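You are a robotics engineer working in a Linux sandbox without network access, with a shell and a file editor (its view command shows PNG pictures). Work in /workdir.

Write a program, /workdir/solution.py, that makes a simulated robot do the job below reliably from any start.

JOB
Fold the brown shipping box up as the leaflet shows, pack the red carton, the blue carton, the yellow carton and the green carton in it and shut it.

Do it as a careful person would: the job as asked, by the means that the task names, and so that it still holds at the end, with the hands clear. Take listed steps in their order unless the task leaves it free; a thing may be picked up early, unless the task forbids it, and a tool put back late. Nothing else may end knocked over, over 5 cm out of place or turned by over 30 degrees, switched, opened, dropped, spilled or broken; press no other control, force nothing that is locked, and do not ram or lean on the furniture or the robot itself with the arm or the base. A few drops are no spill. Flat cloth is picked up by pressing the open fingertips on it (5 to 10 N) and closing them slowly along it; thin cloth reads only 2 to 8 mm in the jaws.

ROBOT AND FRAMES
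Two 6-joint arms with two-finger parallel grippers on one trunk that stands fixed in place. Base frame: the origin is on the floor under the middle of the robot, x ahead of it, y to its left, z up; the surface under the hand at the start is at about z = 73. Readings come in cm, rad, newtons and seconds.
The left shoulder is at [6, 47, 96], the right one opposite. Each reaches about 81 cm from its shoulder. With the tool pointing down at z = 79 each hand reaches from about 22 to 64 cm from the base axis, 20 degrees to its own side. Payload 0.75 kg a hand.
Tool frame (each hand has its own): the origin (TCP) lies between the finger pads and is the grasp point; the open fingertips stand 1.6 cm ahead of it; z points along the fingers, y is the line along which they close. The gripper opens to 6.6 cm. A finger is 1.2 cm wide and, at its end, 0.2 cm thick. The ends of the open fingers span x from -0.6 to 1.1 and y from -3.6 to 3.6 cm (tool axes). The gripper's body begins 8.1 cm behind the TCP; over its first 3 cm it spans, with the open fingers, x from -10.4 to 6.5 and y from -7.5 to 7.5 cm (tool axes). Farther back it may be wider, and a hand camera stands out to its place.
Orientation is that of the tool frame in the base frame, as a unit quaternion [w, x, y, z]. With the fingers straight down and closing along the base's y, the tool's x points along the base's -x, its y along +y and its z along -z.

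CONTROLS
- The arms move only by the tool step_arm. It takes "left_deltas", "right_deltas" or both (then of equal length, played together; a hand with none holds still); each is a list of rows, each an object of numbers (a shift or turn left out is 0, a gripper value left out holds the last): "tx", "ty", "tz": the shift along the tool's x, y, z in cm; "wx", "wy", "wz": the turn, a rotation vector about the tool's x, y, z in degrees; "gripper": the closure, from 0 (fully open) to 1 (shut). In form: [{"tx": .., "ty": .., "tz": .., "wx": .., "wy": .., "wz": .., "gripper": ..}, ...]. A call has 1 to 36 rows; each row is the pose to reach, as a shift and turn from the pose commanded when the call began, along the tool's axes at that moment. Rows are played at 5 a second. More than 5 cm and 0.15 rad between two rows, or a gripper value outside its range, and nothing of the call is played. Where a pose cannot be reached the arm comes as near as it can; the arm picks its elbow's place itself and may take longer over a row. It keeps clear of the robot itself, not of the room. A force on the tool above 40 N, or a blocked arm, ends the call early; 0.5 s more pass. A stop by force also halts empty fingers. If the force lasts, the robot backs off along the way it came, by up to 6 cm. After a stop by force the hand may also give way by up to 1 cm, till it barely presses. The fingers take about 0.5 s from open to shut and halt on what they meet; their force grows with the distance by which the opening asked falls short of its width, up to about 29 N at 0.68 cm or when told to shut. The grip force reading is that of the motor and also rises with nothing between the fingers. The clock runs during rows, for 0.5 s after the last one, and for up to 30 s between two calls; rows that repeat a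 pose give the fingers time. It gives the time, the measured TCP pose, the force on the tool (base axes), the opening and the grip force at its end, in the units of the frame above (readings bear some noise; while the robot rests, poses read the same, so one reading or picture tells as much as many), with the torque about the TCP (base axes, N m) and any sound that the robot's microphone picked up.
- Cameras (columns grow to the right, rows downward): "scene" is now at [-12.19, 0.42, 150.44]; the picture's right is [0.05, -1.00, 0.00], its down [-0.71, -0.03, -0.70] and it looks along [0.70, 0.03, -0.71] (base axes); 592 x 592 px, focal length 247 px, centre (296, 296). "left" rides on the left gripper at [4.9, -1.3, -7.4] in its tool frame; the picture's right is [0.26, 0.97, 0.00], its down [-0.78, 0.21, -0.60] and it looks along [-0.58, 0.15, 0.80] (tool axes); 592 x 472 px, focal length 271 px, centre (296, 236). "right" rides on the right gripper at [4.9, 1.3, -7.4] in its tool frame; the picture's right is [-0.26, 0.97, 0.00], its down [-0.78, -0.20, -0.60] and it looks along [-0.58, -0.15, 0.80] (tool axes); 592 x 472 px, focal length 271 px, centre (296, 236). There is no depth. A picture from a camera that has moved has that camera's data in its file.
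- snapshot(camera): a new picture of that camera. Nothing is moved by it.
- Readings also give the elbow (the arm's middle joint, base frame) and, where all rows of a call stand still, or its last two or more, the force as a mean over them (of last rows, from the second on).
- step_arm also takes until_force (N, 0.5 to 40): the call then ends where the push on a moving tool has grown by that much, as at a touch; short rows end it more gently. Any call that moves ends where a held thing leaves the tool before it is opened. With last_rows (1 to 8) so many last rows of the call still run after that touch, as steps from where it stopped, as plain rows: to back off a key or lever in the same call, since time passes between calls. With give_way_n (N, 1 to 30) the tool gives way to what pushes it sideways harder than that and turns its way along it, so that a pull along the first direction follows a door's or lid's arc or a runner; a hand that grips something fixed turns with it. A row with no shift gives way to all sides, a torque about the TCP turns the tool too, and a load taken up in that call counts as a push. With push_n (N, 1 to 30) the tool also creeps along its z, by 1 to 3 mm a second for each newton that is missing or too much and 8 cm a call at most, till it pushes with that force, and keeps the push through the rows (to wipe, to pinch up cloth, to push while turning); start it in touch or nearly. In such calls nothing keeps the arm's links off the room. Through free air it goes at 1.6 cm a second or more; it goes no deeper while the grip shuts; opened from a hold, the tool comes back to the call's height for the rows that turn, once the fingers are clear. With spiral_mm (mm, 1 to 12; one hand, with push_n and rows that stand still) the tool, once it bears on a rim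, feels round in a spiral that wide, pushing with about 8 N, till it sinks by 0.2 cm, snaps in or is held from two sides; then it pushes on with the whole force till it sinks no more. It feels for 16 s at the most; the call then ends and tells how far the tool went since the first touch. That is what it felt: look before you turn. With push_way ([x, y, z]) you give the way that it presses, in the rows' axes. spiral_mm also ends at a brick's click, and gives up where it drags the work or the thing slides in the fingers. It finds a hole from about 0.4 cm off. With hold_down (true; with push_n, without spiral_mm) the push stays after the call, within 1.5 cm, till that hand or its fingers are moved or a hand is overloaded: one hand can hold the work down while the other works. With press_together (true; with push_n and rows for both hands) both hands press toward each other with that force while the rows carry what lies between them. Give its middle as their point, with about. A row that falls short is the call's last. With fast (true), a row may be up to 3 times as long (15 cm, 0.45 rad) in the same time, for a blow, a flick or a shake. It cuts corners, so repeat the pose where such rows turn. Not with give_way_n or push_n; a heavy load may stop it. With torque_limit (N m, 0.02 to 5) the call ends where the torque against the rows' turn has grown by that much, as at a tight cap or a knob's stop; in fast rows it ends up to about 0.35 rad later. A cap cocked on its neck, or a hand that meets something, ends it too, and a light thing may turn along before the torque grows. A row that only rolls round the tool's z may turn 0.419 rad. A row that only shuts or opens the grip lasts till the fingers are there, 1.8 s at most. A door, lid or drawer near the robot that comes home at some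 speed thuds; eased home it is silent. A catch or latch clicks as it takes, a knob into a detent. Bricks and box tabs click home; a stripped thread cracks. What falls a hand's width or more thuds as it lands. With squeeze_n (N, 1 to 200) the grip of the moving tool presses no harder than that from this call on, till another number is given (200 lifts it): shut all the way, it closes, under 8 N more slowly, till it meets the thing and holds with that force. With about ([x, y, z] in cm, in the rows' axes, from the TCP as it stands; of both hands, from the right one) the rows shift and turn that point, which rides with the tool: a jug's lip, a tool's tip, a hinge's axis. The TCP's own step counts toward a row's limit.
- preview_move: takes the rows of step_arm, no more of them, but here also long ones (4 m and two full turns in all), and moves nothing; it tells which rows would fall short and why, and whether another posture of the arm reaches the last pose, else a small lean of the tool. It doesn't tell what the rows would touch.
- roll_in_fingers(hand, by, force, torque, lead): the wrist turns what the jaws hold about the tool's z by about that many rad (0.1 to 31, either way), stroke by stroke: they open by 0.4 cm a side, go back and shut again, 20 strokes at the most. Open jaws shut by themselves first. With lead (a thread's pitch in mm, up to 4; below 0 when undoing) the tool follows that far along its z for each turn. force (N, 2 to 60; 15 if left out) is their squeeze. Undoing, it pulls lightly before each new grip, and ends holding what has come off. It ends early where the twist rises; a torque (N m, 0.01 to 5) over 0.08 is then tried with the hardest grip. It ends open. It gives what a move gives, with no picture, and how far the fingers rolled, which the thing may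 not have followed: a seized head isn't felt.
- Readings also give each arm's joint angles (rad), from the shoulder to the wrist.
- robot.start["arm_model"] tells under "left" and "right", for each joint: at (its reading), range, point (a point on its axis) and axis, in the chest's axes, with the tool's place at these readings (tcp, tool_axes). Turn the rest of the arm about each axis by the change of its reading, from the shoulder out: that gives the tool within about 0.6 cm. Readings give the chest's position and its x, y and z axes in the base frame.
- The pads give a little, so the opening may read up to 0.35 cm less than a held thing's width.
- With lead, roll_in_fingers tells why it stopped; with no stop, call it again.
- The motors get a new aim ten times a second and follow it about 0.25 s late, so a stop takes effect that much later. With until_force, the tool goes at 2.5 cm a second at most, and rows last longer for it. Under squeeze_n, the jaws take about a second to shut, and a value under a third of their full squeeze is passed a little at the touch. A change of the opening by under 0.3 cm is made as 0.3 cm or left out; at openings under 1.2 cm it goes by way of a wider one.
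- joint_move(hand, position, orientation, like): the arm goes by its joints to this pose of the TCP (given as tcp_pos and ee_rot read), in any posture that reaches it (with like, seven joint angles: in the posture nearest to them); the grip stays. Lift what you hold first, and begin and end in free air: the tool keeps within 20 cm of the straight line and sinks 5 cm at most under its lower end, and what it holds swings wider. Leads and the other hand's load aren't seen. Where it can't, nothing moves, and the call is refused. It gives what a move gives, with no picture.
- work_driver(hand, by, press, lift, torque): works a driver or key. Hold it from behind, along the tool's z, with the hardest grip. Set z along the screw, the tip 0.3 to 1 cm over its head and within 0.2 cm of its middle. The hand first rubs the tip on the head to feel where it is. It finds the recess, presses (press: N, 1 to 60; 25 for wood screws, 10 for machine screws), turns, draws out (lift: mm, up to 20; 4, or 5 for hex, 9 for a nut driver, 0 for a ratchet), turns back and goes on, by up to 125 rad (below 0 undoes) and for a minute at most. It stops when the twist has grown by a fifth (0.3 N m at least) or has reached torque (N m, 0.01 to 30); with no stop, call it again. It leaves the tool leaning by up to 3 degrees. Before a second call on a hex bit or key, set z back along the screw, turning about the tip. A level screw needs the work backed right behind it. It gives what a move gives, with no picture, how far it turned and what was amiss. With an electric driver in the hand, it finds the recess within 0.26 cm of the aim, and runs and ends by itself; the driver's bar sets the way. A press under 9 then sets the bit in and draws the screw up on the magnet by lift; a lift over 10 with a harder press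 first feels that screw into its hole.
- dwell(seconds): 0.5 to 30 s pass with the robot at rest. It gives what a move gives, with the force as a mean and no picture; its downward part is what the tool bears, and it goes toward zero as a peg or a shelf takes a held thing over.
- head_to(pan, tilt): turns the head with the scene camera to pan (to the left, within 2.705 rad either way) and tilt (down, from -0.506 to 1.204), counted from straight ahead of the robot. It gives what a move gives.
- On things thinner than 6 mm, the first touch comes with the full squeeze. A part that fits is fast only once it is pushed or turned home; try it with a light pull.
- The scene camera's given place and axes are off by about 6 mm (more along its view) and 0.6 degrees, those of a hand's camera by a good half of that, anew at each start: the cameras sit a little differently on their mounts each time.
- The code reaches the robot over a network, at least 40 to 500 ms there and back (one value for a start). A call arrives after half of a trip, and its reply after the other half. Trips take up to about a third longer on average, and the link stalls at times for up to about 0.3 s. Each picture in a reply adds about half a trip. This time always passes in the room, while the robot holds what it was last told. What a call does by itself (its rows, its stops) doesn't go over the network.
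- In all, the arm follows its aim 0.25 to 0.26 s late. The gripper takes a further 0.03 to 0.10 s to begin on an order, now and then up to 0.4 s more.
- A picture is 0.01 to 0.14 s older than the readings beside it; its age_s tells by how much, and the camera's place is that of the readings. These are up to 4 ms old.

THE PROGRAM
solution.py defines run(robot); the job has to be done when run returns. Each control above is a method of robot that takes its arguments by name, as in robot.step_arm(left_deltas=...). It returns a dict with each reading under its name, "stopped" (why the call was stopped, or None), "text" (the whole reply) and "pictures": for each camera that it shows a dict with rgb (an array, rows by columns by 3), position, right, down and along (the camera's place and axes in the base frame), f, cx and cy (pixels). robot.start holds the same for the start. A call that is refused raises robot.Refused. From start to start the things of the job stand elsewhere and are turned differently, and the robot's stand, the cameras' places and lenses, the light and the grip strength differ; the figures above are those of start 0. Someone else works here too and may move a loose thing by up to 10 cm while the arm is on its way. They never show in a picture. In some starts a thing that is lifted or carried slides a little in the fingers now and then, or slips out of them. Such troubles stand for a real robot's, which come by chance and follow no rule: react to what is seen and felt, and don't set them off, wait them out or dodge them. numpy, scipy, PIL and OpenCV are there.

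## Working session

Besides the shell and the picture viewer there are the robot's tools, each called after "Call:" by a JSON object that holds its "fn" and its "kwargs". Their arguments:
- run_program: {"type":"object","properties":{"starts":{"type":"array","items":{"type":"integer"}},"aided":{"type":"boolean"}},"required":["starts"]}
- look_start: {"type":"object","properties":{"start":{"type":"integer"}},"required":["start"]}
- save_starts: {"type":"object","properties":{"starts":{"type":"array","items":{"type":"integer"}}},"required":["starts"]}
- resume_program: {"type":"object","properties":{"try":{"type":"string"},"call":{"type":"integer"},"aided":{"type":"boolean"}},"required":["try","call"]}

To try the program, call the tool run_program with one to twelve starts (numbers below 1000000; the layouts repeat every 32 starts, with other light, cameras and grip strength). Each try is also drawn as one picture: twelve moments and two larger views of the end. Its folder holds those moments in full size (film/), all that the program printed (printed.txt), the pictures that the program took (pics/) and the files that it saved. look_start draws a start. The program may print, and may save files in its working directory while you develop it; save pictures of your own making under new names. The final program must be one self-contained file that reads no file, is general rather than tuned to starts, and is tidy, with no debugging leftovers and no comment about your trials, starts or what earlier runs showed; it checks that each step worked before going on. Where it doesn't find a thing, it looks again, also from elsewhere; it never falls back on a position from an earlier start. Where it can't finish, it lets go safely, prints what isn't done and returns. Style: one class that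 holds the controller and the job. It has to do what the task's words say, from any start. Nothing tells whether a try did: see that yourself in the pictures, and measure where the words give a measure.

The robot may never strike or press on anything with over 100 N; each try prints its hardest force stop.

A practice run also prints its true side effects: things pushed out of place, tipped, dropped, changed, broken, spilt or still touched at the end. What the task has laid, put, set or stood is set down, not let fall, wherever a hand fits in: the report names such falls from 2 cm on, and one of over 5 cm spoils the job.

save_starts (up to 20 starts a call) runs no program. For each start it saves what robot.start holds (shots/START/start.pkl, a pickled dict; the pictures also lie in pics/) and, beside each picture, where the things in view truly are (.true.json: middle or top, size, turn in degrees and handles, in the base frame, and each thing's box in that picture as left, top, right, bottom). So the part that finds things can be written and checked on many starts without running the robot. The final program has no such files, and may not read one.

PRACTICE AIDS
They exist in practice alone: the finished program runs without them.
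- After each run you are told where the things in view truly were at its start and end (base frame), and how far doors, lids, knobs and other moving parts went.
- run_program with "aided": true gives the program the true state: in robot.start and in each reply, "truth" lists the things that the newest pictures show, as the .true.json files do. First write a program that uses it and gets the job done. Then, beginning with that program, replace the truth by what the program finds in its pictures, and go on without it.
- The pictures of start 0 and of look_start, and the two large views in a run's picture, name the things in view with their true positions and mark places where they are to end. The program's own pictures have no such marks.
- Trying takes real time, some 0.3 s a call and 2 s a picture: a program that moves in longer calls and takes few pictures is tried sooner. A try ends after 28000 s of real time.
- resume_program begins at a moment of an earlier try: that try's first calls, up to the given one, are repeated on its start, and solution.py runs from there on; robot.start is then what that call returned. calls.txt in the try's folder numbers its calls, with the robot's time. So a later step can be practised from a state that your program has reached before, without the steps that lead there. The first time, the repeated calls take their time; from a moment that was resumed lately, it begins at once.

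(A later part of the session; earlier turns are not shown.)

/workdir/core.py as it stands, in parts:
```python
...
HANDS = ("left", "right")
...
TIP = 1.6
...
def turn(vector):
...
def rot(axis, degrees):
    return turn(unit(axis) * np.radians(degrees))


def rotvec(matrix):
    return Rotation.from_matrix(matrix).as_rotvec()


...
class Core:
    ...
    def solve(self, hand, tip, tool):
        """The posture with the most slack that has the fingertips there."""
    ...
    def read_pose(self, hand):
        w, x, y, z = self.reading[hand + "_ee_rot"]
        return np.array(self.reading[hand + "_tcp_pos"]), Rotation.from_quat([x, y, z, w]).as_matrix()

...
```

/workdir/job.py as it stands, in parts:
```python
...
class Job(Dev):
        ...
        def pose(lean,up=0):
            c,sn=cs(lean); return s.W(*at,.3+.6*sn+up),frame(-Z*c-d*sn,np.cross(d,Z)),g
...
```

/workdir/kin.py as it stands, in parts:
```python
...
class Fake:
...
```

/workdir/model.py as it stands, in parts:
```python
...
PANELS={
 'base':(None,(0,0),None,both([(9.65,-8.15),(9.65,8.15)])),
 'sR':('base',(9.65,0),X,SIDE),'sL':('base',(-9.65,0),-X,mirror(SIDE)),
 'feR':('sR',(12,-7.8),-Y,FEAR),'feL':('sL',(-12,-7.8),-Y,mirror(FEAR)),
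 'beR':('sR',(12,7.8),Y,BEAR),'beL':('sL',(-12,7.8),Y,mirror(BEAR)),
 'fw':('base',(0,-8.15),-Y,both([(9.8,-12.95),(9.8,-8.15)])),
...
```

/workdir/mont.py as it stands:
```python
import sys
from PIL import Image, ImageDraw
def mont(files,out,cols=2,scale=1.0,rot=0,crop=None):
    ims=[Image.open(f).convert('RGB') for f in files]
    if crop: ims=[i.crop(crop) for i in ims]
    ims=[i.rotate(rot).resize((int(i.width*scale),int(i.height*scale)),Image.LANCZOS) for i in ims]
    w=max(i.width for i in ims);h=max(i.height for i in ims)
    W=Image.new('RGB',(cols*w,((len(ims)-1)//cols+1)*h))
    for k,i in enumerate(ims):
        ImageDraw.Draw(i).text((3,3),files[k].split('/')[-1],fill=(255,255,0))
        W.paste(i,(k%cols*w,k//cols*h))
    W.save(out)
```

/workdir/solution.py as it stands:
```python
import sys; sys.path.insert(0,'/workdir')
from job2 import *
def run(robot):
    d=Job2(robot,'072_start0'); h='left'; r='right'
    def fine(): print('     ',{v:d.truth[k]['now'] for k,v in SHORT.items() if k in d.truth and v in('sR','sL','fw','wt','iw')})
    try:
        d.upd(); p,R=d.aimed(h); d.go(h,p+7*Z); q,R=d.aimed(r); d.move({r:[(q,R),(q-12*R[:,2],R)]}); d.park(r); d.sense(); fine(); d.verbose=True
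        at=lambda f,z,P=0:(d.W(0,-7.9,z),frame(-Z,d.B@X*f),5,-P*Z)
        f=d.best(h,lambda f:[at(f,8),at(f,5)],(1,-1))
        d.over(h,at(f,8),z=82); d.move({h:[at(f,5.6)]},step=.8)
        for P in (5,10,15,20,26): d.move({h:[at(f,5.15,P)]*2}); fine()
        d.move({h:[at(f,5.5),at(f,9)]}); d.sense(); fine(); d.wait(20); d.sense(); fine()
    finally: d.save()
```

View /workdir/pics/a.png

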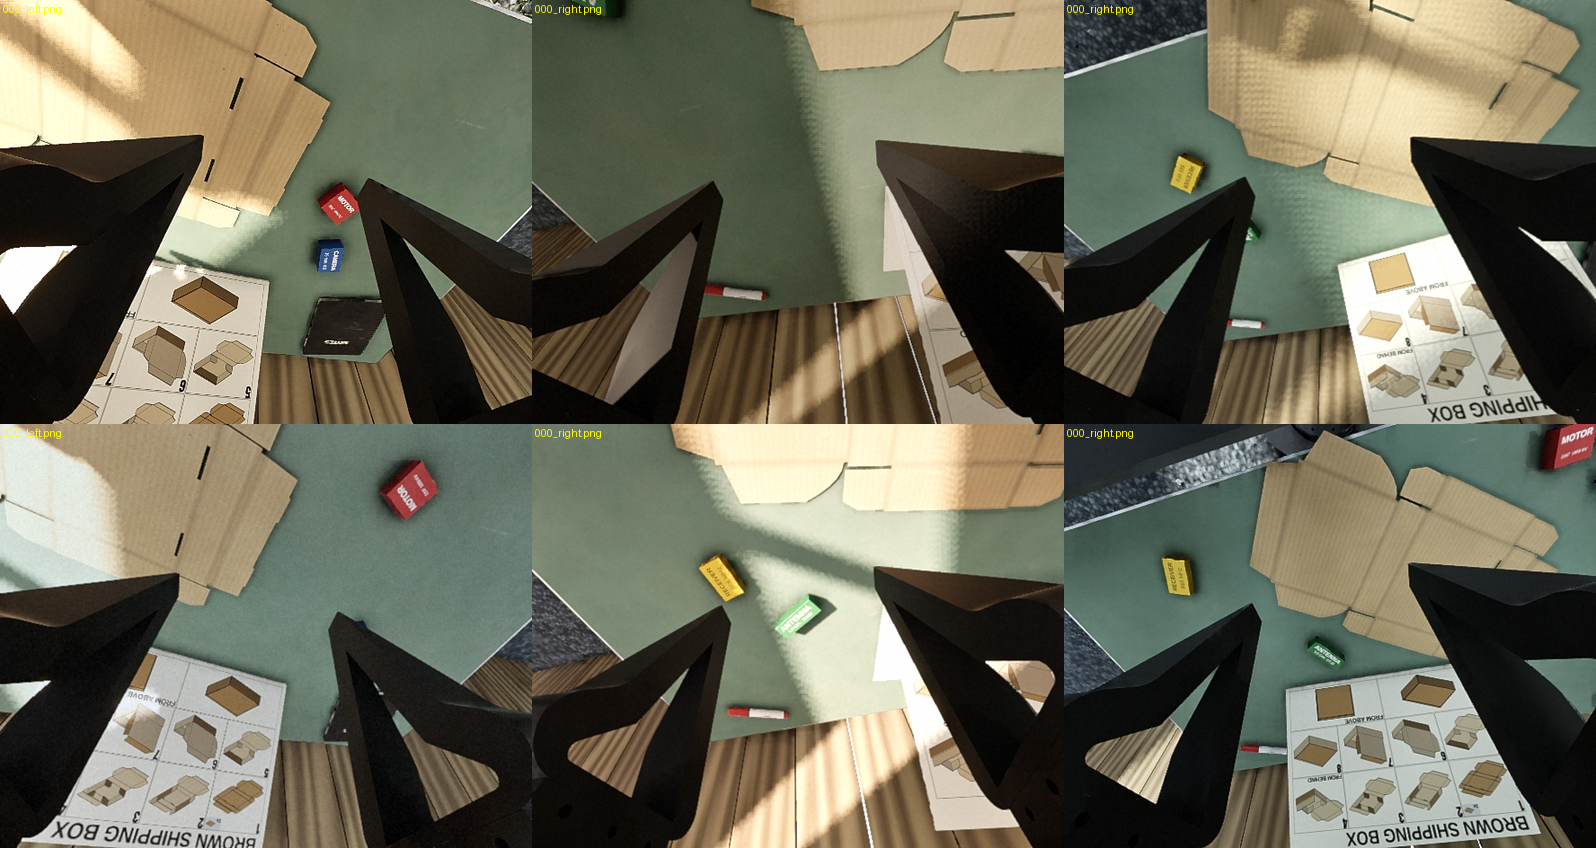

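```bash
cd /workdir && python3 -c "
from mont import mont
mont('runs/052_start0/pics/291_left.png runs/054_start0/pics/323_right.png runs/060_start0/pics/482_left.png runs/060_start0/pics/483_right.png runs/066_start0/pics/553_left.png runs/073_start0/pics/347_left.png'.split(),'pics/a.png',cols=3,scale=.9)
"
```

```text
(no output)
```

View /workdir/pics/a.png

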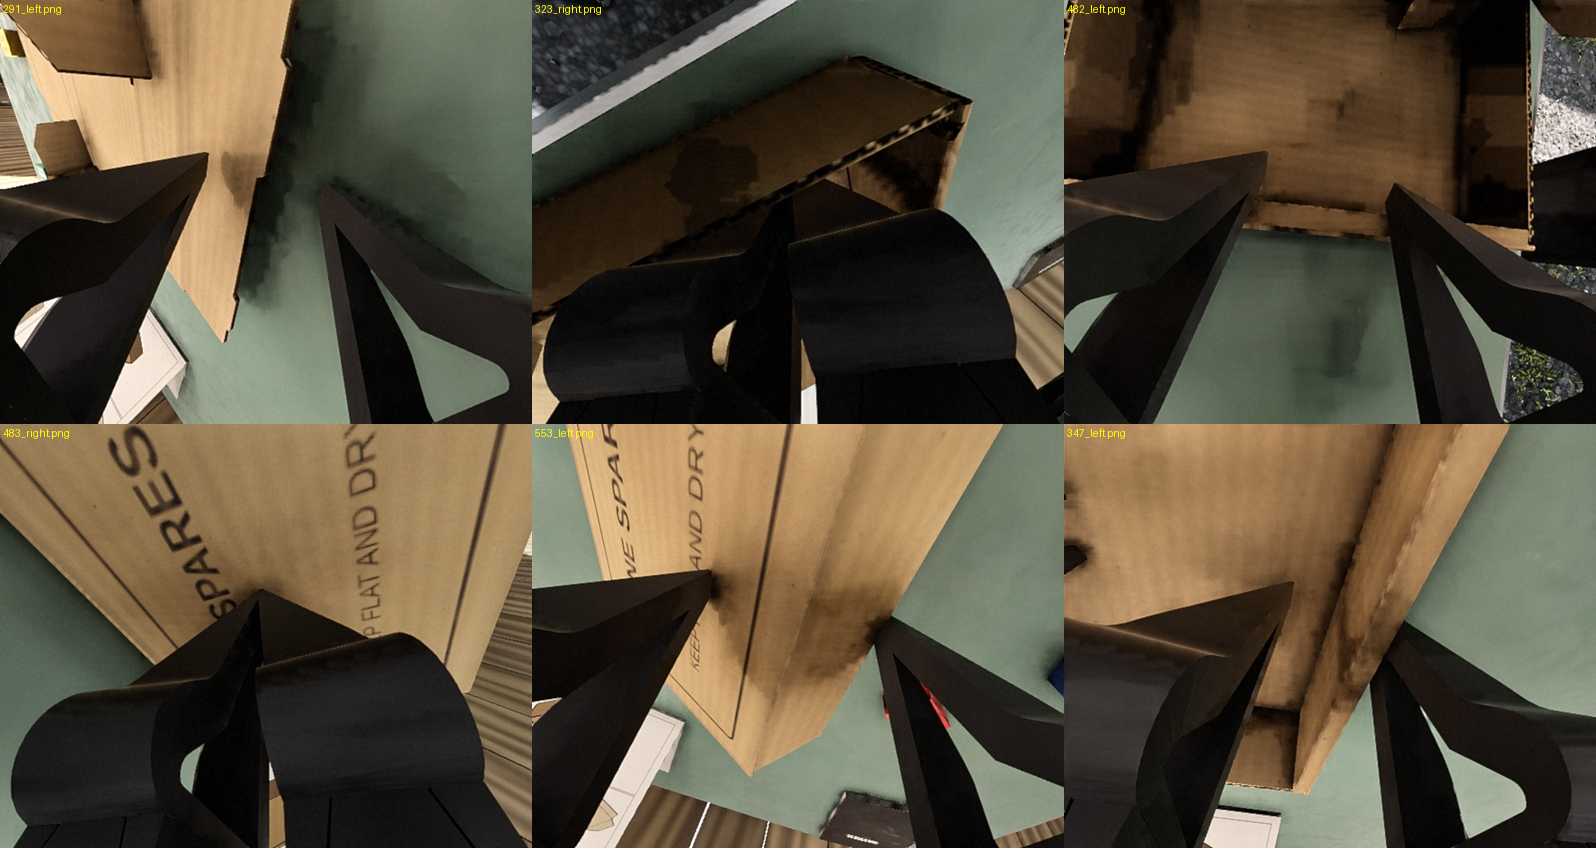

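```bash
cd /workdir && cat > v2.py <<'E'
import pickle,json,numpy as np,cv2
from model import *
from kin import Fake
np.set_printoptions(precision=0,suppress=True,linewidth=190)
for s in range(32):
    st=pickle.load(open(f'shots/{s}/start.pkl','rb')); b=json.load(open(f'shots/{s}/pics/000_scene.true.json'))['things'][0]
    o=f'{s:2d}'
    for cam,p in st['pictures'].items():
        R=np.column_stack([p['right'],p['down'],p['along']]); m=np.zeros(p['rgb'].shape[:2],np.uint8)
        for k,v in PANELS.items():
            P=np.c_[v[3],np.zeros(len(v[3]))]@rot(Z,b['yaw']).T+b['centre']; Q=(P-p['position'])@R
            cv2.fillPoly(m,[(Q[:,:2]/np.maximum(Q[:,2:],1)*p['f']+[p['cx'],p['cy']]).astype(np.int32)],1)
        r=7 if cam=='scene' else 45
        ins=cv2.erode(m,np.ones((r,r)))>0; out=(cv2.dilate(m,np.ones((3*r,3*r)))>0)&~(cv2.dilate(m,np.ones((r,r)))>0)
        f=cv2.GaussianBlur(p['rgb'].astype(np.float32),(0,0),.8); S=f.sum(2); c=1000*(f[...,0]-f[...,1])/(S+30); ok=S>170
        pc=lambda m,q:np.percentile(c[m&ok],q) if (m&ok).sum()>50 else np.zeros(3)
        o+=f' | {cam[0]} {pc(ins,[10,50,90])} {pc(out,[10,40,70])} {np.median(S[ins]) if ins.any() else 0:.0f}'
    print(o)
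np.set_printoptions(precision=2)
L=pickle.load(open('runs/005_start1/log.pkl','rb')); print(len(L),L[0].keys(),L[0]['r'].keys() if 'r' in L[0] else '')
d=Core(Fake(1)); E=[]
for l in L:
    d.reading=l['r']
    for h in HANDS:
        p,R=d.pose(h); q,T=d.read_pose(h); E.append(np.r_[p-TIP*R[:,2]-q,np.degrees(rotvec(R@T.T))])
print(np.abs(E).max(0),np.std(E,0),np.mean(E,0))
E
python3 v2.py
```

```text
 0 | s [55. 58. 62.] [-46. -42. -36.] 431 | r [52. 57. 65.] [-50. -46. -43.] 399 | l [65. 68. 73.] [-37. -33. -29.] 539
 1 | s [42. 47. 52.] [-53. -48. -28.] 511 | r [36. 42. 48.] [-62. -53. -21.] 601 | l [43. 46. 50.] [-55. -51. -47.] 553
 2 | s [43. 46. 50.] [-59. -55. -51.] 461 | r [41. 47. 56.] [-59. -56. -54.] 460 | l [66. 70. 76.] [-37. -33. -30.] 452
 3 | s [40. 42. 45.] [-75. -70. -62.] 418 | r [27. 32. 38.] [-88. -80. -24.] 395 | l [53. 55. 57.] [-61. -55. -47.] 451
 4 | s [26. 29. 32.] [-66. -62. -58.] 510 | r [13. 15. 18.] [-78. -74. -42.] 499 | l [24. 26. 28.] [-67. -62. -48.] 598
 5 | s [35. 39. 42.] [-74. -70. -67.] 420 | r [39. 43. 51.] [-72. -68. -65.] 457 | l [39. 41. 43.] [-72. -67. -63.] 334
 6 | s [48. 50. 54.] [-62. -59. -54.] 375 | r [32. 36. 42.] [-77. -71. -66.] 399 | l [55. 58. 61.] [-56. -52. -48.] 369
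 7 | s [61. 66. 69.] [-53. -48. -25.] 409 | r [61. 65. 70.] [-56. -50. -44.] 384 | l [55. 62. 67.] [-59. -52. -44.] 379
 8 | s [31. 35. 38.] [-73. -68. -63.] 452 | r [32. 36. 41.] [-71. -69. -66.] 489 | l [45. 49. 54.] [-61. -55. -48.] 316
 9 | s [50. 54. 60.] [-59. -54. -48.] 412 | r [51. 58. 67.] [-62. -57. -53.] 338 | l [54. 56. 59.] [-56. -52. -48.] 482
10 | s [58. 62. 69.] [-48. -42. -37.] 448 | r [53. 58. 68.] [-49. -45. -40.] 463 | l [50. 53. 57.] [-54. -49. -45.] 446
11 | s [57. 60. 63.] [-55. -51. -47.] 430 | r [55. 59. 63.] [-62. -54. -45.] 412 | l [65. 68. 71.] [-50. -45. -40.] 462
12 | s [30. 34. 40.] [-72. -63. -49.] 529 | r [73. 78. 83.] [-44. -26. -17.] 549 | l [32. 37. 43.] [-68. -63. -57.] 489
13 | s [71. 75. 79.] [-41. -37. -32.] 401 | r [68. 72. 78.] [-44. -41. -38.] 386 | l [47. 52. 58.] [-63. -58. -51.] 365
14 | s [29. 32. 36.] [-72. -67. -61.] 500 | r [22. 25. 30.] [-80. -73. -38.] 450 | l [27. 30. 34.] [-73. -69. -64.] 539
15 | s [67. 70. 74.] [-31. -27. -22.] 532 | r [76. 81. 86.] [-25. -19. -14.] 459 | l [65. 68. 74.] [-37. -31.  16.] 407
16 | s [23. 62. 70.] [-44. -38. -12.] 389 | r [42. 45. 49.] [-44. -36.  -8.] 516 | l [ 3. 69. 75.] [-45. -40. -35.] 437
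17 | s [51. 60. 64.] [-45. -38.  -3.] 428 | r [49. 53. 58.] [-49. -45.   3.] 468 | l [62. 66. 70.] [-42. -38. -31.] 468
18 | s [53. 56. 59.] [-49. -45. -40.] 470 | r [56. 60. 64.] [-43. -37.   7.] 418 | l [33. 36. 40.] [-64. -58. -43.] 469
19 | s [58. 61. 65.] [-47. -42. -37.] 507 | r [45. 50. 54.] [-58. -51.  -7.] 420 | l [59. 64. 69.] [-46. -40.   4.] 454
20 | s [36. 49. 62.] [-52. -45. -22.] 546 | r [26. 39. 55.] [-70. -64. -41.] 508 | l [25. 32. 46.] [-63. -59. -47.] 564
21 | s [-0. 47. 53.] [-45. -35.   8.] 511 | r [ 9. 20. 79.] [-37. -33. -24.] 696 | l [-7. 40. 45.] [-59. -54. -49.] 435
22 | s [52. 55. 59.] [-59. -56. -52.] 421 | r [49. 54. 61.] [-63. -57. -53.] 437 | l [52. 55. 59.] [-59. -54. -50.] 438
23 | s [44. 47. 53.] [-64. -59. -49.] 460 | r [44. 50. 57.] [-65. -61. -56.] 384 | l [36. 40. 45.] [-73. -66.  -9.] 388
24 | s [51. 54. 58.] [-56. -53. -49.] 437 | r [63. 67. 74.] [-47. -41. -25.] 419 | l [49. 51. 56.] [-58. -52.  -1.] 486
25 | s [54. 57. 60.] [-58. -54. -50.] 396 | r [51. 54. 57.] [-62. -56. -52.] 409 | l [45. 49. 53.] [-69. -63. -59.] 385
26 | s [50. 53. 60.] [-60. -53. -39.] 436 | r [36. 39. 49.] [-75. -39. -29.] 429 | l [39. 42. 45.] [-69. -63.  -8.] 480
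27 | s [58. 61. 64.] [-55. -51. -47.] 435 | r [37. 41. 45.] [-73. -66. -61.] 423 | l [53. 56. 61.] [-59. -54. -50.] 431
28 | s [45. 48. 52.] [-64. -59. -56.] 348 | r [62. 65. 73.] [-49. -45. -42.] 403 | l [55. 58. 61.] [-56. -50. -47.] 454
29 | s [44. 47. 49.] [-59. -56. -53.] 423 | r [48. 51. 54.] [-58. -52.   4.] 425 | l [52. 57. 62.] [-59. -52. -47.] 279
30 | s [78. 82. 85.] [-35. -31. -26.] 383 | r [28. 31. 34.] [-76. -71. -22.] 391 | l [56. 60. 64.] [-54. -50. -45.] 422
31 | s [63. 66. 68.] [-50. -45. -40.] 398 | r [75. 77. 80.] [-39. -33.  11.] 392 | l [60. 65. 70.] [-55. -48.  -6.] 305
50 dict_keys(['n', 'cam', 'tag', 'pic', 'r', 'truth']) dict_keys(['stopped', 'time', 'left_tcp_pos', 'left_ee_rot', 'left_contact_force', 'left_ft_torque', 'left_gripper_width', 'left_finger_force', 'left_joint angles', 'left_elbow', 'right_tcp_pos', 'right_ee_rot', 'right_contact_force', 'right_ft_torque', 'right_gripper_width', 'right_finger_force', 'right_joint angles', 'right_elbow', "left joints allow a turn about the tool's z of", 'chest position', 'chest axes', 'head pan, tilt', 'truth'])
[0.06 0.09 0.09 0.17 0.12 0.18] [0.02 0.02 0.03 0.06 0.06 0.08] [-0.   -0.03 -0.01  0.02  0.   -0.  ]
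```

```bash
cd /workdir && cat > v3.py <<'E'
import pickle,numpy as np,cv2
from kin import *
ims=[]
for s,h in ((0,'left'),(0,'right'),(1,'left'),(5,'right')):
    d=Core(Fake(s)); p=d.robot.start['pictures'][h]; tip,T=d.pose(h)
    R=np.column_stack([p['right'],p['down'],p['along']])
    im=(255*(p['rgb']/255.)**.5).astype(np.uint8); k=2.5; x0,y0=130,110
    im=cv2.resize(im[y0:y0+190,x0:x0+330],None,fx=k,fy=k,interpolation=cv2.INTER_CUBIC)
    for sy in(1,-1):
        V=np.array([[i*(.6+.31*z),sy*(3.3+(.2+.36*z if j else .07*z)),-z] for z in(0,3) for i,j in((-1,0),(-1,1),(1,1),(1,0))])
        Q=(tip+V@T.T-p['position'])@R; u=((Q[:,:2]/Q[:,2:]*p['f']+[p['cx'],p['cy']]-[x0,y0])*k).astype(int)
        for a,b in[(i,(i+1)%4) for i in range(4)]+[(i,i+4) for i in range(4)]: cv2.line(im,tuple(map(int,u[a])),tuple(map(int,u[b])),(255,0,0),1)
    ims.append(im)
cv2.imwrite('pics/a.png',np.vstack([np.hstack(ims[:2]),np.hstack(ims[2:])])[...,::-1])
E
python3 v3.py
```

```text
(no output)
```

View /workdir/pics/a.png

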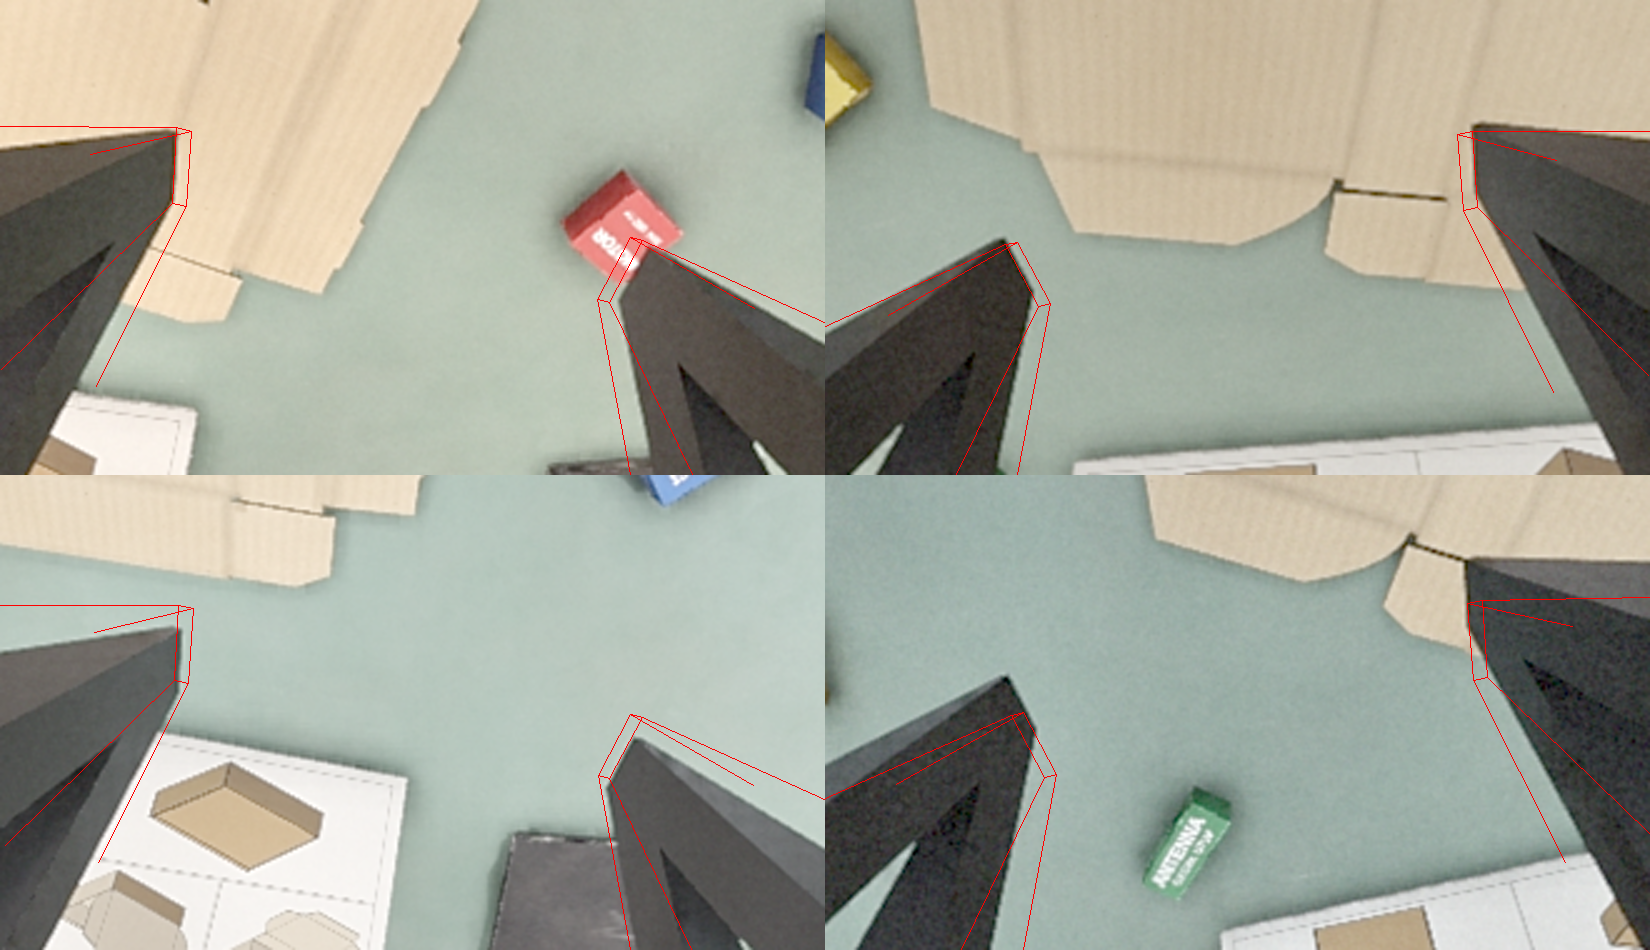

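```bash
cd /workdir && cat > v4.py <<'E'
# fit finger polyline + per picture mount errors
import pickle,glob,numpy as np,cv2
from kin import *
from scipy.optimize import least_squares
from scipy.ndimage import map_coordinates
def poly(g,w,sy):
    x1,x2,yt,zt,ax,ay,cx,cy=g; y=w/2+yt
    return np.array([[x1+3*ax,y+3*ay,zt-3],[x1,y,zt],[x2,y,zt],[x2+3*cx,y+3*cy,zt-3]])*[1,sy,1]
U=[(0,u) for u in np.linspace(.1,.9,14)]+[(1,u) for u in np.linspace(.2,.8,6)]+[(2,u) for u in np.linspace(.1,.9,14)]
I=np.array([i for i,u in U]); UU=np.array([u for i,u in U])[:,None]
def pts(g,w):
    P=[];T=[]
    for sy in(1,-1):
        V=poly(g,w,sy); P.append(V[I]+UU*(V[I+1]-V[I])); T.append((V[I+1]-V[I])*sy)
    return np.vstack(P),np.vstack(T)
def proj(P,d,e):
    C=d['C']+d['R']@e[:3]; Q=(P-C)@(d['R']@turn(e[3:])); return Q[:,:2]/Q[:,2:]*d['f']+[295.5,235.5]
def find(d,g,e,rg):
    P,T=pts(g,d['w']); u=proj(P,d,e); t=proj(P+.01*T,d,e)-u; t/=np.linalg.norm(t,axis=1)[:,None]; n=np.c_[t[:,1],-t[:,0]]*-1
    k=np.arange(-rg-3,rg+3.01,.5); S=u[:,None]+k[None,:,None]*n[:,None]; v=map_coordinates(d['im'],[S[...,1],S[...,0]],order=1,mode='nearest')
    gr=v[:,8:-4]-v[:,4:-8]; ok=(v[:,:-12]<.55*v[:,12:])&(v[:,:-12]<110); i=(gr*ok).argmax(1); ar=np.arange(len(i)); m=(gr*ok).max(1)>20
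    ii=np.clip(i,1,gr.shape[1]-2); a,b,c=gr[ar,ii-1],gr[ar,ii],gr[ar,ii+1]
    dd=k[6:-6][ii]+.5*np.clip(.5*(a-c)/np.minimum(a-2*b+c,-1e-6),-1,1); d['m']=m; d['n']=n; d['t']=u+dd[:,None]*n
def res(d,g,e): return ((proj(pts(g,d['w'])[0],d,e)-d['t'])*d['n']).sum(1)[d['m']]
SG=np.array([.3,.3,.45,.006,.006,.006])
def item(p,h,r,key):
    D.reading=r; tip,T=D.read_pose(h); tip=tip+TIP*T[:,2]; R=np.column_stack([p['right'],p['down'],p['along']])
    return dict(C=T.T@(p['position']-tip),R=T.T@R,f=p['f'],w=r[h+'_gripper_width'],im=p['rgb'].astype(np.float32).mean(2),key=key,h=h)
D=Core(Fake(0)); data=[]
for s in range(32):
    st=Fake(s).start
    for h in HANDS: data.append(item(st['pictures'][h],h,st,(s,h)))
for f in glob.glob('runs/0[0-7]*_start0/log.pkl'):
    for l in pickle.load(open(f,'rb')):
        if isinstance(l,dict) and l.get('cam') in HANDS and 'r' in l and l['r'][l['cam']+'_gripper_width']<6 and l['r'][l['cam']+'_finger_force']<3 and l['r'][l['cam']+'_tcp_pos'][2]>77:
            data.append(item(l['pic'],l['cam'],l['r'],(0,l['cam']))); print(f,l['cam'],data[-1]['w'])
for h in HANDS: print(h,np.mean([d['C'] for d in data if d['h']==h],0),np.std([d['C'] for d in data if d['h']==h],0),np.mean([d['R'] for d in data if d['h']==h],0).T.round(3).tolist())
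g=np.array([.6,-.6,.2,0,.25,.36,-.3,.07]); E={d['key']:np.zeros(6) for d in data}
for rg in (25,18,12,8,5,3,3,2):
    for d in data: find(d,g,E[d['key']],rg)
    A=np.zeros((8,8)); b=np.zeros(8); keep={}
    for k,e in E.items():
        ds=[d for d in data if d['key']==k]; F=lambda g,e:np.hstack([res(d,g,e) for d in ds])
        r=F(g,e); J=np.array([(F(g+v[:8]*1e-5,e+v[8:]*1e-5)-r)/1e-5 for v in np.eye(14)]).T
        w=1/(1+(r/max(.5,rg/3))**2)/max(1,rg/3)**2; H=J.T@(J*w[:,None]); H[8:,8:]+=np.diag(1/SG**2); q=J.T@(w*r); q[8:]+=e/SG**2
        Hi=np.linalg.inv(H[8:,8:]); A+=H[:8,:8]-H[:8,8:]@Hi@H[8:,:8]; b+=q[:8]-H[:8,8:]@Hi@q[8:]; keep[k]=(Hi,H[8:,:8],q[8:],r)
    dg=-np.linalg.solve(A+np.eye(8)*10,b); g=g+dg
    for k,(Hi,B,q,r) in keep.items(): E[k]=E[k]-Hi@(q+B@dg)
    print(rg,g,np.median(abs(np.hstack([v[3] for v in keep.values()]))).round(2),np.mean([len(v[3]) for v in keep.values()]))
print('sd',np.sqrt(np.diag(np.linalg.inv(A)))); e=np.array(list(E.values())); print(e.mean(0),e.std(0),np.degrees(e.std(0)[3:]),abs(e).max(0)); print(E[0,'left'],E[0,'right'],np.sqrt(np.diag(Hi)))
E
python3 v4.py
```

```text
runs/065_start0/log.pkl left 4.97
runs/064_start0/log.pkl left 4.94
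runs/052_start0/log.pkl left 4.59
runs/052_start0/log.pkl left 3.0
runs/060_start0/log.pkl left 4.94
runs/070_start0/log.pkl left 2.94
runs/068_start0/log.pkl left 4.59
runs/068_start0/log.pkl left 3.0
runs/044_start0/log.pkl left 4.59
runs/044_start0/log.pkl left 2.94
runs/063_start0/log.pkl left 4.94
runs/071_start0/log.pkl left 3.05
runs/011_start0/log.pkl left 4.97
runs/056_start0/log.pkl right 4.59
runs/012_start0/log.pkl left 5.0
runs/010_start0/log.pkl left 4.97
runs/004_start0/log.pkl right 4.59
runs/062_start0/log.pkl left 5.0
runs/069_start0/log.pkl left 2.97
runs/066_start0/log.pkl left 4.05
runs/042_start0/log.pkl left 3.0
runs/042_start0/log.pkl left 3.0
left [ 4.85 -1.29 -9.03] [0.03 0.03 0.03] [[0.256, 0.967, 0.0], [-0.776, 0.205, -0.597], [-0.577, 0.152, 0.802]]
right [ 4.86  1.31 -8.93] [0.05 0.06 0.03] [[-0.256, 0.967, 0.0], [-0.776, -0.205, -0.597], [-0.577, -0.153, 0.803]]
25 [ 0.89 -0.23  0.07  0.07  0.17  0.52 -0.35  0.09] 4.65 86.796875
18 [ 0.93 -0.12  0.02  0.05  0.18  0.49 -0.34  0.09] 0.66 87.109375
12 [ 0.94 -0.1   0.    0.03  0.19  0.48 -0.34  0.09] 0.33 86.453125
8 [ 0.94 -0.09  0.    0.02  0.19  0.47 -0.34  0.09] 0.24 85.375
5 [ 0.95 -0.09  0.    0.02  0.19  0.46 -0.33  0.09] 0.18 84.90625
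3 [ 0.95 -0.09  0.    0.02  0.2   0.45 -0.33  0.09] 0.15 84.3125
3 [ 0.95 -0.09  0.    0.02  0.2   0.45 -0.33  0.08] 0.13 84.328125
2 [ 0.95 -0.09 -0.    0.01  0.2   0.45 -0.33  0.09] 0.12 84.1875
sd [0.05 0.05 0.01 0.05 0.   0.01 0.01 0.  ]
[0.01 0.   0.01 0.   0.   0.  ] [0.23 0.19 0.42 0.   0.   0.  ] [0.09 0.12 0.26] [0.67 0.55 1.02 0.   0.01 0.01]
[ 0.01 -0.43  0.55 -0.    0.01 -0.  ] [ 0.01 -0.24  0.37 -0.   -0.01 -0.  ] [0.05 0.04 0.02 0.   0.   0.  ]
```

```bash
cd /workdir && for r in 038 040 067 068 071 072; do echo "=== $r"; tail -n +2 runs/${r}_start0/solution.py | grep -v '^from\|^def run\|finally\|try:'; grep 'option\|^bite\|pinched\|held' runs/${r}_start0/printed.txt | cut -c1-260; done
```

```text
=== 038
    d=Job(robot,'034_start0')
        d.park('right')
        near=('left','sR',(9.65,-5),X); far=('left','sL',(-9.65,-5),-X)
        d.relay('right','left','sR',1); d.park('right')
        for i in range(2):
            if 12<d.ang['sR']<70: d.bite(*near,4.78)
        d.carry(*near,(38,1),180)
        d.relay('right','left','sL',-1); d.park('right')
        for i in range(2):
            if 12<d.ang['sL']<70: d.bite(*far,4.78)
   option 30 [0.21]
   option (30, 42) [0.31]
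pinched [42.7, 3.0, 73.1] -179.0 t0 sR=10 8.4 [0.4  0.07 5.1 ]
bite 12 a=1.2 12:9/8/0.7/a1.5 18:15/7/0.7/a1.6 25:22/8/0.6/a1.6 32:30/9/0.6/a1.6 38:37/9/0.6/a1.9 44:45/8/0.5/a1.8 51:52/7/0.4/a1.8 58:59/8/0.3/a1.7 64:58/4/-0.4/a0.7 held 55.5
   option (24, 42) [0.13 0.22]
bite 29 a=1.6 29:29/7/0.1/a1.6 36:37/8/0.0/a1.7 43:44/6/0.0/a1.6 50:53/7/-0.1/a1.6 57:60/6/-0.2/a1.6 64:68/7/-0.4/a1.5 71:70/3/-0.6/a0.9 78:77/0/-0.5/a1.1 86:84/0/-0.4/a1.0 held 83.7
   option (35, 42) [0.02 0.14 0.2 ]
bite 46 a=2.5 46:64/3/-1.0/a2.8 58:72/1/-0.7/a2.8 70:82/0/-0.6/a2.9 81:91/0/-0.5/a2.9 93:101/0/-0.4/a3.0 105:110/0/-0.2/a3.0 117:124/0/-0.3/a3.1 128:136/6/-0.1/a3.0 140:140/7/0.1/a2.9 held 142.7
   option 12 [0.24 0.28]
   option 35 [0.12 0.14]
   option (24, 42) [-8.97 -0.78  0.02 -0.92 -1.5   0.02]
pinched [37.8, 1.3, 73.1] 179.0 t0 sR=80 sL=11 beR=-4 10.1 [0.51 0.33 4.72]
bite 12 a=1.2 12:9/8/-0.7/a0.6 18:14/7/-0.7/a0.6 25:20/7/-0.7/a0.7 32:25/6/-0.7/a0.8 38:30/5/-0.9/a0.4 44:35/4/-0.8/a0.5 51:41/4/-0.7/a0.6 58:45/2/-0.7/a0.2 64:50/2/-0.6/a0.3 held 49.7
    return self.play(self.plan(goals, step, swing), **options)
=== 040
    d=Job(robot,'038_start0')
        far=('left','sL',(-9.65,-5),-X)
        d.park('left'); d.take_wall('right','sR',1,5,(39,6.5),180)
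        d.heave('left','right',1)
        for i in range(3):
            if 12<d.ang['sL']<72: d.bite(*far,4.78)
        d.leave_wall('right')
   option 22 [0.25]
   option 25 [0.27]
   option (12, 42) [0.24]
bite 22 a=1.4 22:22/7/-0.1/a1.5 29:29/7/-0.4/a1.3 36:34/6/-0.9/a0.8 42:39/5/-0.8/a0.8 49:45/3/-0.7/a0.8 56:51/1/-0.7/a0.8 62:58/0/-0.6/a0.8 69:63/4/-0.7/a0.6 76:68/2/-0.6/a0.7 held 68.7
   option (12, 42) [0.24]
bite 37 a=2.0 37:47/2/-0.6/a2.3 50:62/0/-0.9/a2.2 63:74/0/-0.9/a2.3 76:82/0/-0.5/a2.4 89:93/0/-0.4/a2.2 102:107/0/-0.6/a2.2 115:119/0/-0.6/a2.1 128:134/3/-0.4/a2.0 141:136/7/-0.2/a2.0 held 137.5
=== 067
    d=Job2(robot,'040_start0')
        d.park('right'); d.bite('left','sL',(-9.65,-5),-X,4.78,top=149); d.bite('left','sR',(9.65,-5),X,4.78,top=147); d.park('left'); d.sense()
        d.hold('right',(0,11.5))
        d.ear('left','feR',1,-1); d.ear('left','feL',-1,-1)
        d.park('left'); d.unhold('right')
        d.take_wall('right','sR',1,3,(37.3,.6),177); d.leave_wall('right'); d.park('right')
        if not robot: d.put((37.3,.6),177)
        d.hold('left',(0,-11.5))
        d.ear('right','beR',1,1); d.ear('right','beL',-1,1)
        d.park('right'); d.unhold('left'); d.park('left'); d.sense()
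        d.raise_end('right','left',-1,10,32.2)
        if not robot: d.ang['fw']=50
        d.park('left'); d.hold('right',(0,2.5),g=2); d.roll('left')
        p,R=d.aimed('left'); d.verbose=True; d.move({'left':[(p,R,1.2)]*2}); d.move({'left':[(p,R,3)]}); d.move({'left':[(p+7*Z,R,3)]})
        d.sense(); d.snap('left')
   option (12, 42) [0.24]
  !! 142 stopped in row 1 (left hand): the held thing left the tool; the commanded pose is now the  []
bite 78 a=4.8 78:85/0/-0.6/a5.2 87:93/0/-0.5/a5.2 96:100/0/-0.3/a5.2 105:110/0/-0.4/a5.1 114:119/0/-0.4/a5.1 123:128/0/-0.4/a5.0 132:138/0/-0.5/a4.9 140:144/0/-0.5/a4.7 149:148/10/-0.4/a4.4 held 153.2
   option (12, 42) [0.25]
  !! 160 stopped in row 1 (left hand): the held thing left the tool; the commanded pose is now the  []
bite 81 a=5.0 81:86/0/-0.6/a4.8 89:94/0/-0.5/a4.8 98:100/0/-0.3/a4.8 106:106/0/-0.1/a5.0 114:123/0/-0.7/a5.0 123:127/0/-0.4/a4.8 131:139/0/-0.7/a4.8 140:145/0/-0.8/a4.4 148:148/6/-0.4/a4.4 held 150.3
   option 38 [0.43]
   option (0, -1) [-0.97  0.26]
   held  45:47/87 90:91/88 120:121/89 154:150/90 [39.0, 6.6, 73.1] -178.0 t0 sR=90 feR=150 beR=-18 beL=-24 wL=1
   option (0, -1) [-1.13  0.25]
   held  45:46/88 90:90/87 120:122/86 154:154/85 [39.3, 6.6, 73.2] -179.0 t1 sL=85 feL=154 beR=-18 beL=-24 wL=1
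   option 22 [0.23]
   option 38 [0.53]
   option (0, 1) [ 0.13  0.   -0.04 -0.04 -0.01 -0.01]
   held  45:44/88 90:87/86 120:118/86 154:152/84 [36.7, 0.3, 73.2] 176.0 t0 sR=84 sL=86 feR=85 feL=88 beR=153
   option (-10, 1) [ 0.12 -0.54  0.18 -0.72 -0.52 -0.21]
   held  45:45/86 90:90/86 120:119/86 154:151/86 [36.5, 0.2, 73.2] 176.0 t0 sR=86 sL=86 feR=85 feL=88 beL=152 wL=1
   option 18 [-0.03 -0.07 -0.01 -0.14]
    if ms[k]<0: raise Failure('no option')
core.Failure: no option
=== 068
    d=Job2(robot,'067_start0')
        d.take_wall('left','sL',-1,-2,(38.5,2),178); d.leave_wall('left'); d.park('left')
        if not robot: d.put((38.5,2),178)
        d.raise_end('right','left',-1,10,32.2)
        if not robot: d.ang['fw']=50
        d.park('left'); d.hold('right',(0,2.5),g=2); d.roll('left')
        p,R=d.aimed('left'); d.verbose=True; d.move({'left':[(p,R,1.2)]*2}); d.move({'left':[(p,R,3)]}); d.move({'left':[(p+7*Z,R,3)]})
        d.sense(); d.snap('left')
   option 22 [0.21]
   option 22 [0.39]
   option (0, 1) [0.46]
   option 38 [0.39]
   option (0, 1) [0.27]
=== 071
    d=Job2(robot,'068_start0')
        d.park('left'); d.hold('right',(0,2.5),g=2); d.roll('left')
        p,R=d.aimed('left'); d.verbose=True; d.move({'left':[(p,R,1.2)]*2}); d.move({'left':[(p,R,3)]}); d.move({'left':[(p+7*Z,R,3)]})
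        d.sense(); d.snap('left')
   option 38 [0.39]
   option (0, 1) [0.3]
  !! 278 stopped in row 2 (left hand): the held thing left the tool; the commanded pose is now the  []
  !! 279 stopped in row 2 (left hand): the held thing left the tool; the commanded pose is now the  []
=== 072
    d=Job2(robot,'071_start0'); h='left'; r='right'
        d.upd(); u=-d.B@Y; H=d.W(0,-8.15,.15); d.verbose=True
        at=lambda ph,g,sq,P=0,z=1.65:d.jaw(h,H,u,(0,1),.15,z,ph,g,P,0,sq)
        print(cKDTree(hull(*d.aimed(r),2)).query(hull(*at(5,2,0)[:3]))[0].min())
        d.move({h:[at(4,2.4,0)]},step=.4)
        d.move({h:[at(4,2,2)]*2})
        for ph,g in ((-2,1.8),(-8,1.5),(-14,1.3),(-7,1.1),(0,1),(3,1)): d.move({h:[at(ph,g,2)]},swing=.04)
        d.move({h:[at(0,1.3,0)]*2}); d.move({h:[at(0,1,1)]*2}); d.move({h:[at(0,3,0,0)]*2})
        d.sense(); d.snap('left')
```

```bash
cd /workdir && for r in 057 058 059 061 065 066; do echo "=== $r"; tail -n +2 runs/${r}_start0/solution.py | grep -v '^from\|^def run\|finally\|try:'; grep 'option\|^bite\|pinched\|held' runs/${r}_start0/printed.txt | cut -c1-200; done
```

```text
=== 057
    d=Job2(robot,'056_start0'); h='left'; r='right'
        p,R=d.aimed(r); d.move({r:[(p-4*R[:,2]-.5*Z,R),(p-8*R[:,2]-.5*Z,R)]}); d.park(r); d.sense()
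        if not robot: d.ang['bw']=48
        d.shift(h,(40,6),160)
        d.fold(r,'wR',3,(45,35,55),130); d.fold(r,'wL',3,(45,35,55),130)
   option (35, -1) [-0.51 -0.51 -0.45 -0.45 -0.64 -0.64]
    if ms[k]<0: raise Failure('no option')
core.Failure: no option
=== 058
    d=Job2(robot,'057_start0'); h='left'; r='right'
        d.shift(h,(40,6),155); d.fold(r,'wL',2,(30,40,20),133,40); d.park(r); d.sense()
        d.shift(h,(46,5),180); d.fold(r,'wR',2,(30,40,20),133,40); d.park(r); d.sense()
   option (30, 1) [0.42]
   option (30, -1) [-1.26  0.19 -1.29  0.1  -0.06 -0.06]
=== 059
    d=Job2(robot,'058_start0'); h='left'; r='right'
        d.shift(h,(40,4),182); d.fold_flap(r); d.park(r); d.sense()
        d.leave_wall(h); d.press_front(h); d.sense()
   option (15, 1) [ 0.12 -0.08  0.22]
   option (45, 1) [0.59]
=== 061
    d=Job2(robot,'059_start0'); h='left'; r='right'
        d.bite(r,'wR',(9.2,21.5),X,3.8,top=166); d.bite(r,'wL',(-9.2,21.5),-X,3.8,top=166); d.park(r); d.sense()
   option (12, 42) [0.23]
bite 72 a=4.6 72:74/0/-0.5/a4.5 84:86/0/-0.6/a4.6 95:97/0/-0.4/a4.2 107:106/0/-0.1/a4.2 119:123/0/-0.5/a4.3 131:137/0/-0.8/a4.1 143:150/0/-0.9/a4.0 155:162/0/-0.9/a4.0 167:172/0/-0.7/a4.0 held 172.0
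   option (6, 42) [0.08 0.23]
bite 67 a=4.3 67:78/0/-0.8/a4.1 79:86/0/-0.5/a4.0 92:98/0/-0.4/a4.1 104:112/0/-0.4/a4.2 117:122/0/-0.3/a4.3 129:138/0/-0.6/a4.1 142:152/0/-0.7/a4.1 154:166/0/-1.0/a3.9 167:172/0/-0.7/a4.0 held 172.0
=== 065
    d=Job2(robot,'062_start0'); h='left'; r='right'
        d.verbose=True; o=(0,-1); a=(45,1); lid=lambda l,**k:d.sweep_at(o,90,l,7,**k)
        q,R=d.aimed(h); d.move({h:[(q,R),(q+Z-3*d.B@Y,R),d.on_flap(a,70,71,off=2.5)]}); d.upd()
        d.move({r:[lid(60),lid(70)]},step=1); d.upd()
        d.move({h:[d.on_flap(a,70,71,off=.6)]},step=.6)
        for f in (80,90,100,108): d.move({h:[d.on_flap(a,70,f)],r:[lid(70,fwd=.3*(f-71)/30)]},step=.4)
        d.snap(h)
        for l in (74,78): d.move({h:[d.on_flap(a,l,108)],r:[lid(l+2,fwd=.3)]},step=.4)
        d.move({h:[d.on_flap(a,76,108,off=2.5)]},step=.6); d.upd()
        for l in (86,94,104): d.move({r:[lid(l)]},step=.4)
        p=lid(90); d.move({r:[p,(p[0]+6*Z,p[1])]}); d.park(r); d.park(h); d.sense(); d.wait(30); d.sense(); d.wait(30); d.sense()
=== 066
    d=Job2(robot,'065_start0'); h='left'; r='right'
        d.upd(); b0,l0=50,38
        way=lambda o:[d.corner(o,b0,l0,2,0,6.6,up=5),d.corner(o,b0,l0,2,0,6.6)]+[d.corner(o,b,l,a,t,6.6) for b,l,a,t in ((65,42,2.3,0),(78,50,2.8,0),(87,58,3.4,3),(90,68,4,8))]
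        o=d.best(h,lambda o:way(o)+[d.tuck_pose(o,70,112),d.tuck_pose(o,79,112)],[(l,f) for l in (0,12) for f in (1,-1)],.2); w=way(o)
        w[0]=(w[0][0]+1.2*d.B@Y,*w[0][1:]); w[1]=(w[1][0]+1.2*d.B@Y,*w[1][1:])
        d.over(h,w[0],z=95); d.verbose=True; d.move({h:w[:2]},squeeze_n=200)
        for p in w[2:]: d.move({h:[p]},step=1.2)
        d.upd(); d.snap(h)
        k=d.best(r,lambda k:[d.backstop(k,3,4),d.backstop(k)],[(l,f) for l in (45,55,25) for f in (1,-1)],.15)
        d.over(r,d.backstop(k,3,4),z=82); d.move({r:[d.backstop(k,1),d.backstop(k,0)]},step=.8); d.upd()
        d.move({h:[d.tuck_pose(o,69,71,rho=2.8,off=.3)]},step=.6)
        for f in (85,100,112): d.move({h:[d.tuck_pose(o,70,f,S=(f-71)/12)],r:[d.backstop(k,S=(f-71)/12)]},step=.4)
        d.snap(h)
        for l in (75,80): d.move({h:[d.tuck_pose(o,l,112,S=3)]},step=.4)
        d.move({h:[d.corner(o,90,80,4,12,6.6,3)],r:[d.backstop(k)]},step=.5)
        d.move({h:[d.corner(o,90,85,4,6,6.6,5),d.corner(o,90,90,4,3,6.6,12)]},step=.5); d.wait(2); print(d.tstr())
        d.move({h:[d.corner(o,90,90,4,3,6.6),d.corner(o,90,90,4,3,6.6,up=6)],r:[d.backstop(k,3,4)]},step=.8)
        d.park(r); d.park(h); d.sense(); d.wait(30); d.sense(); d.wait(30); d.sense()
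   option (0, -1) [-0.07  0.51]
   option (45, 1) [0.26]
```

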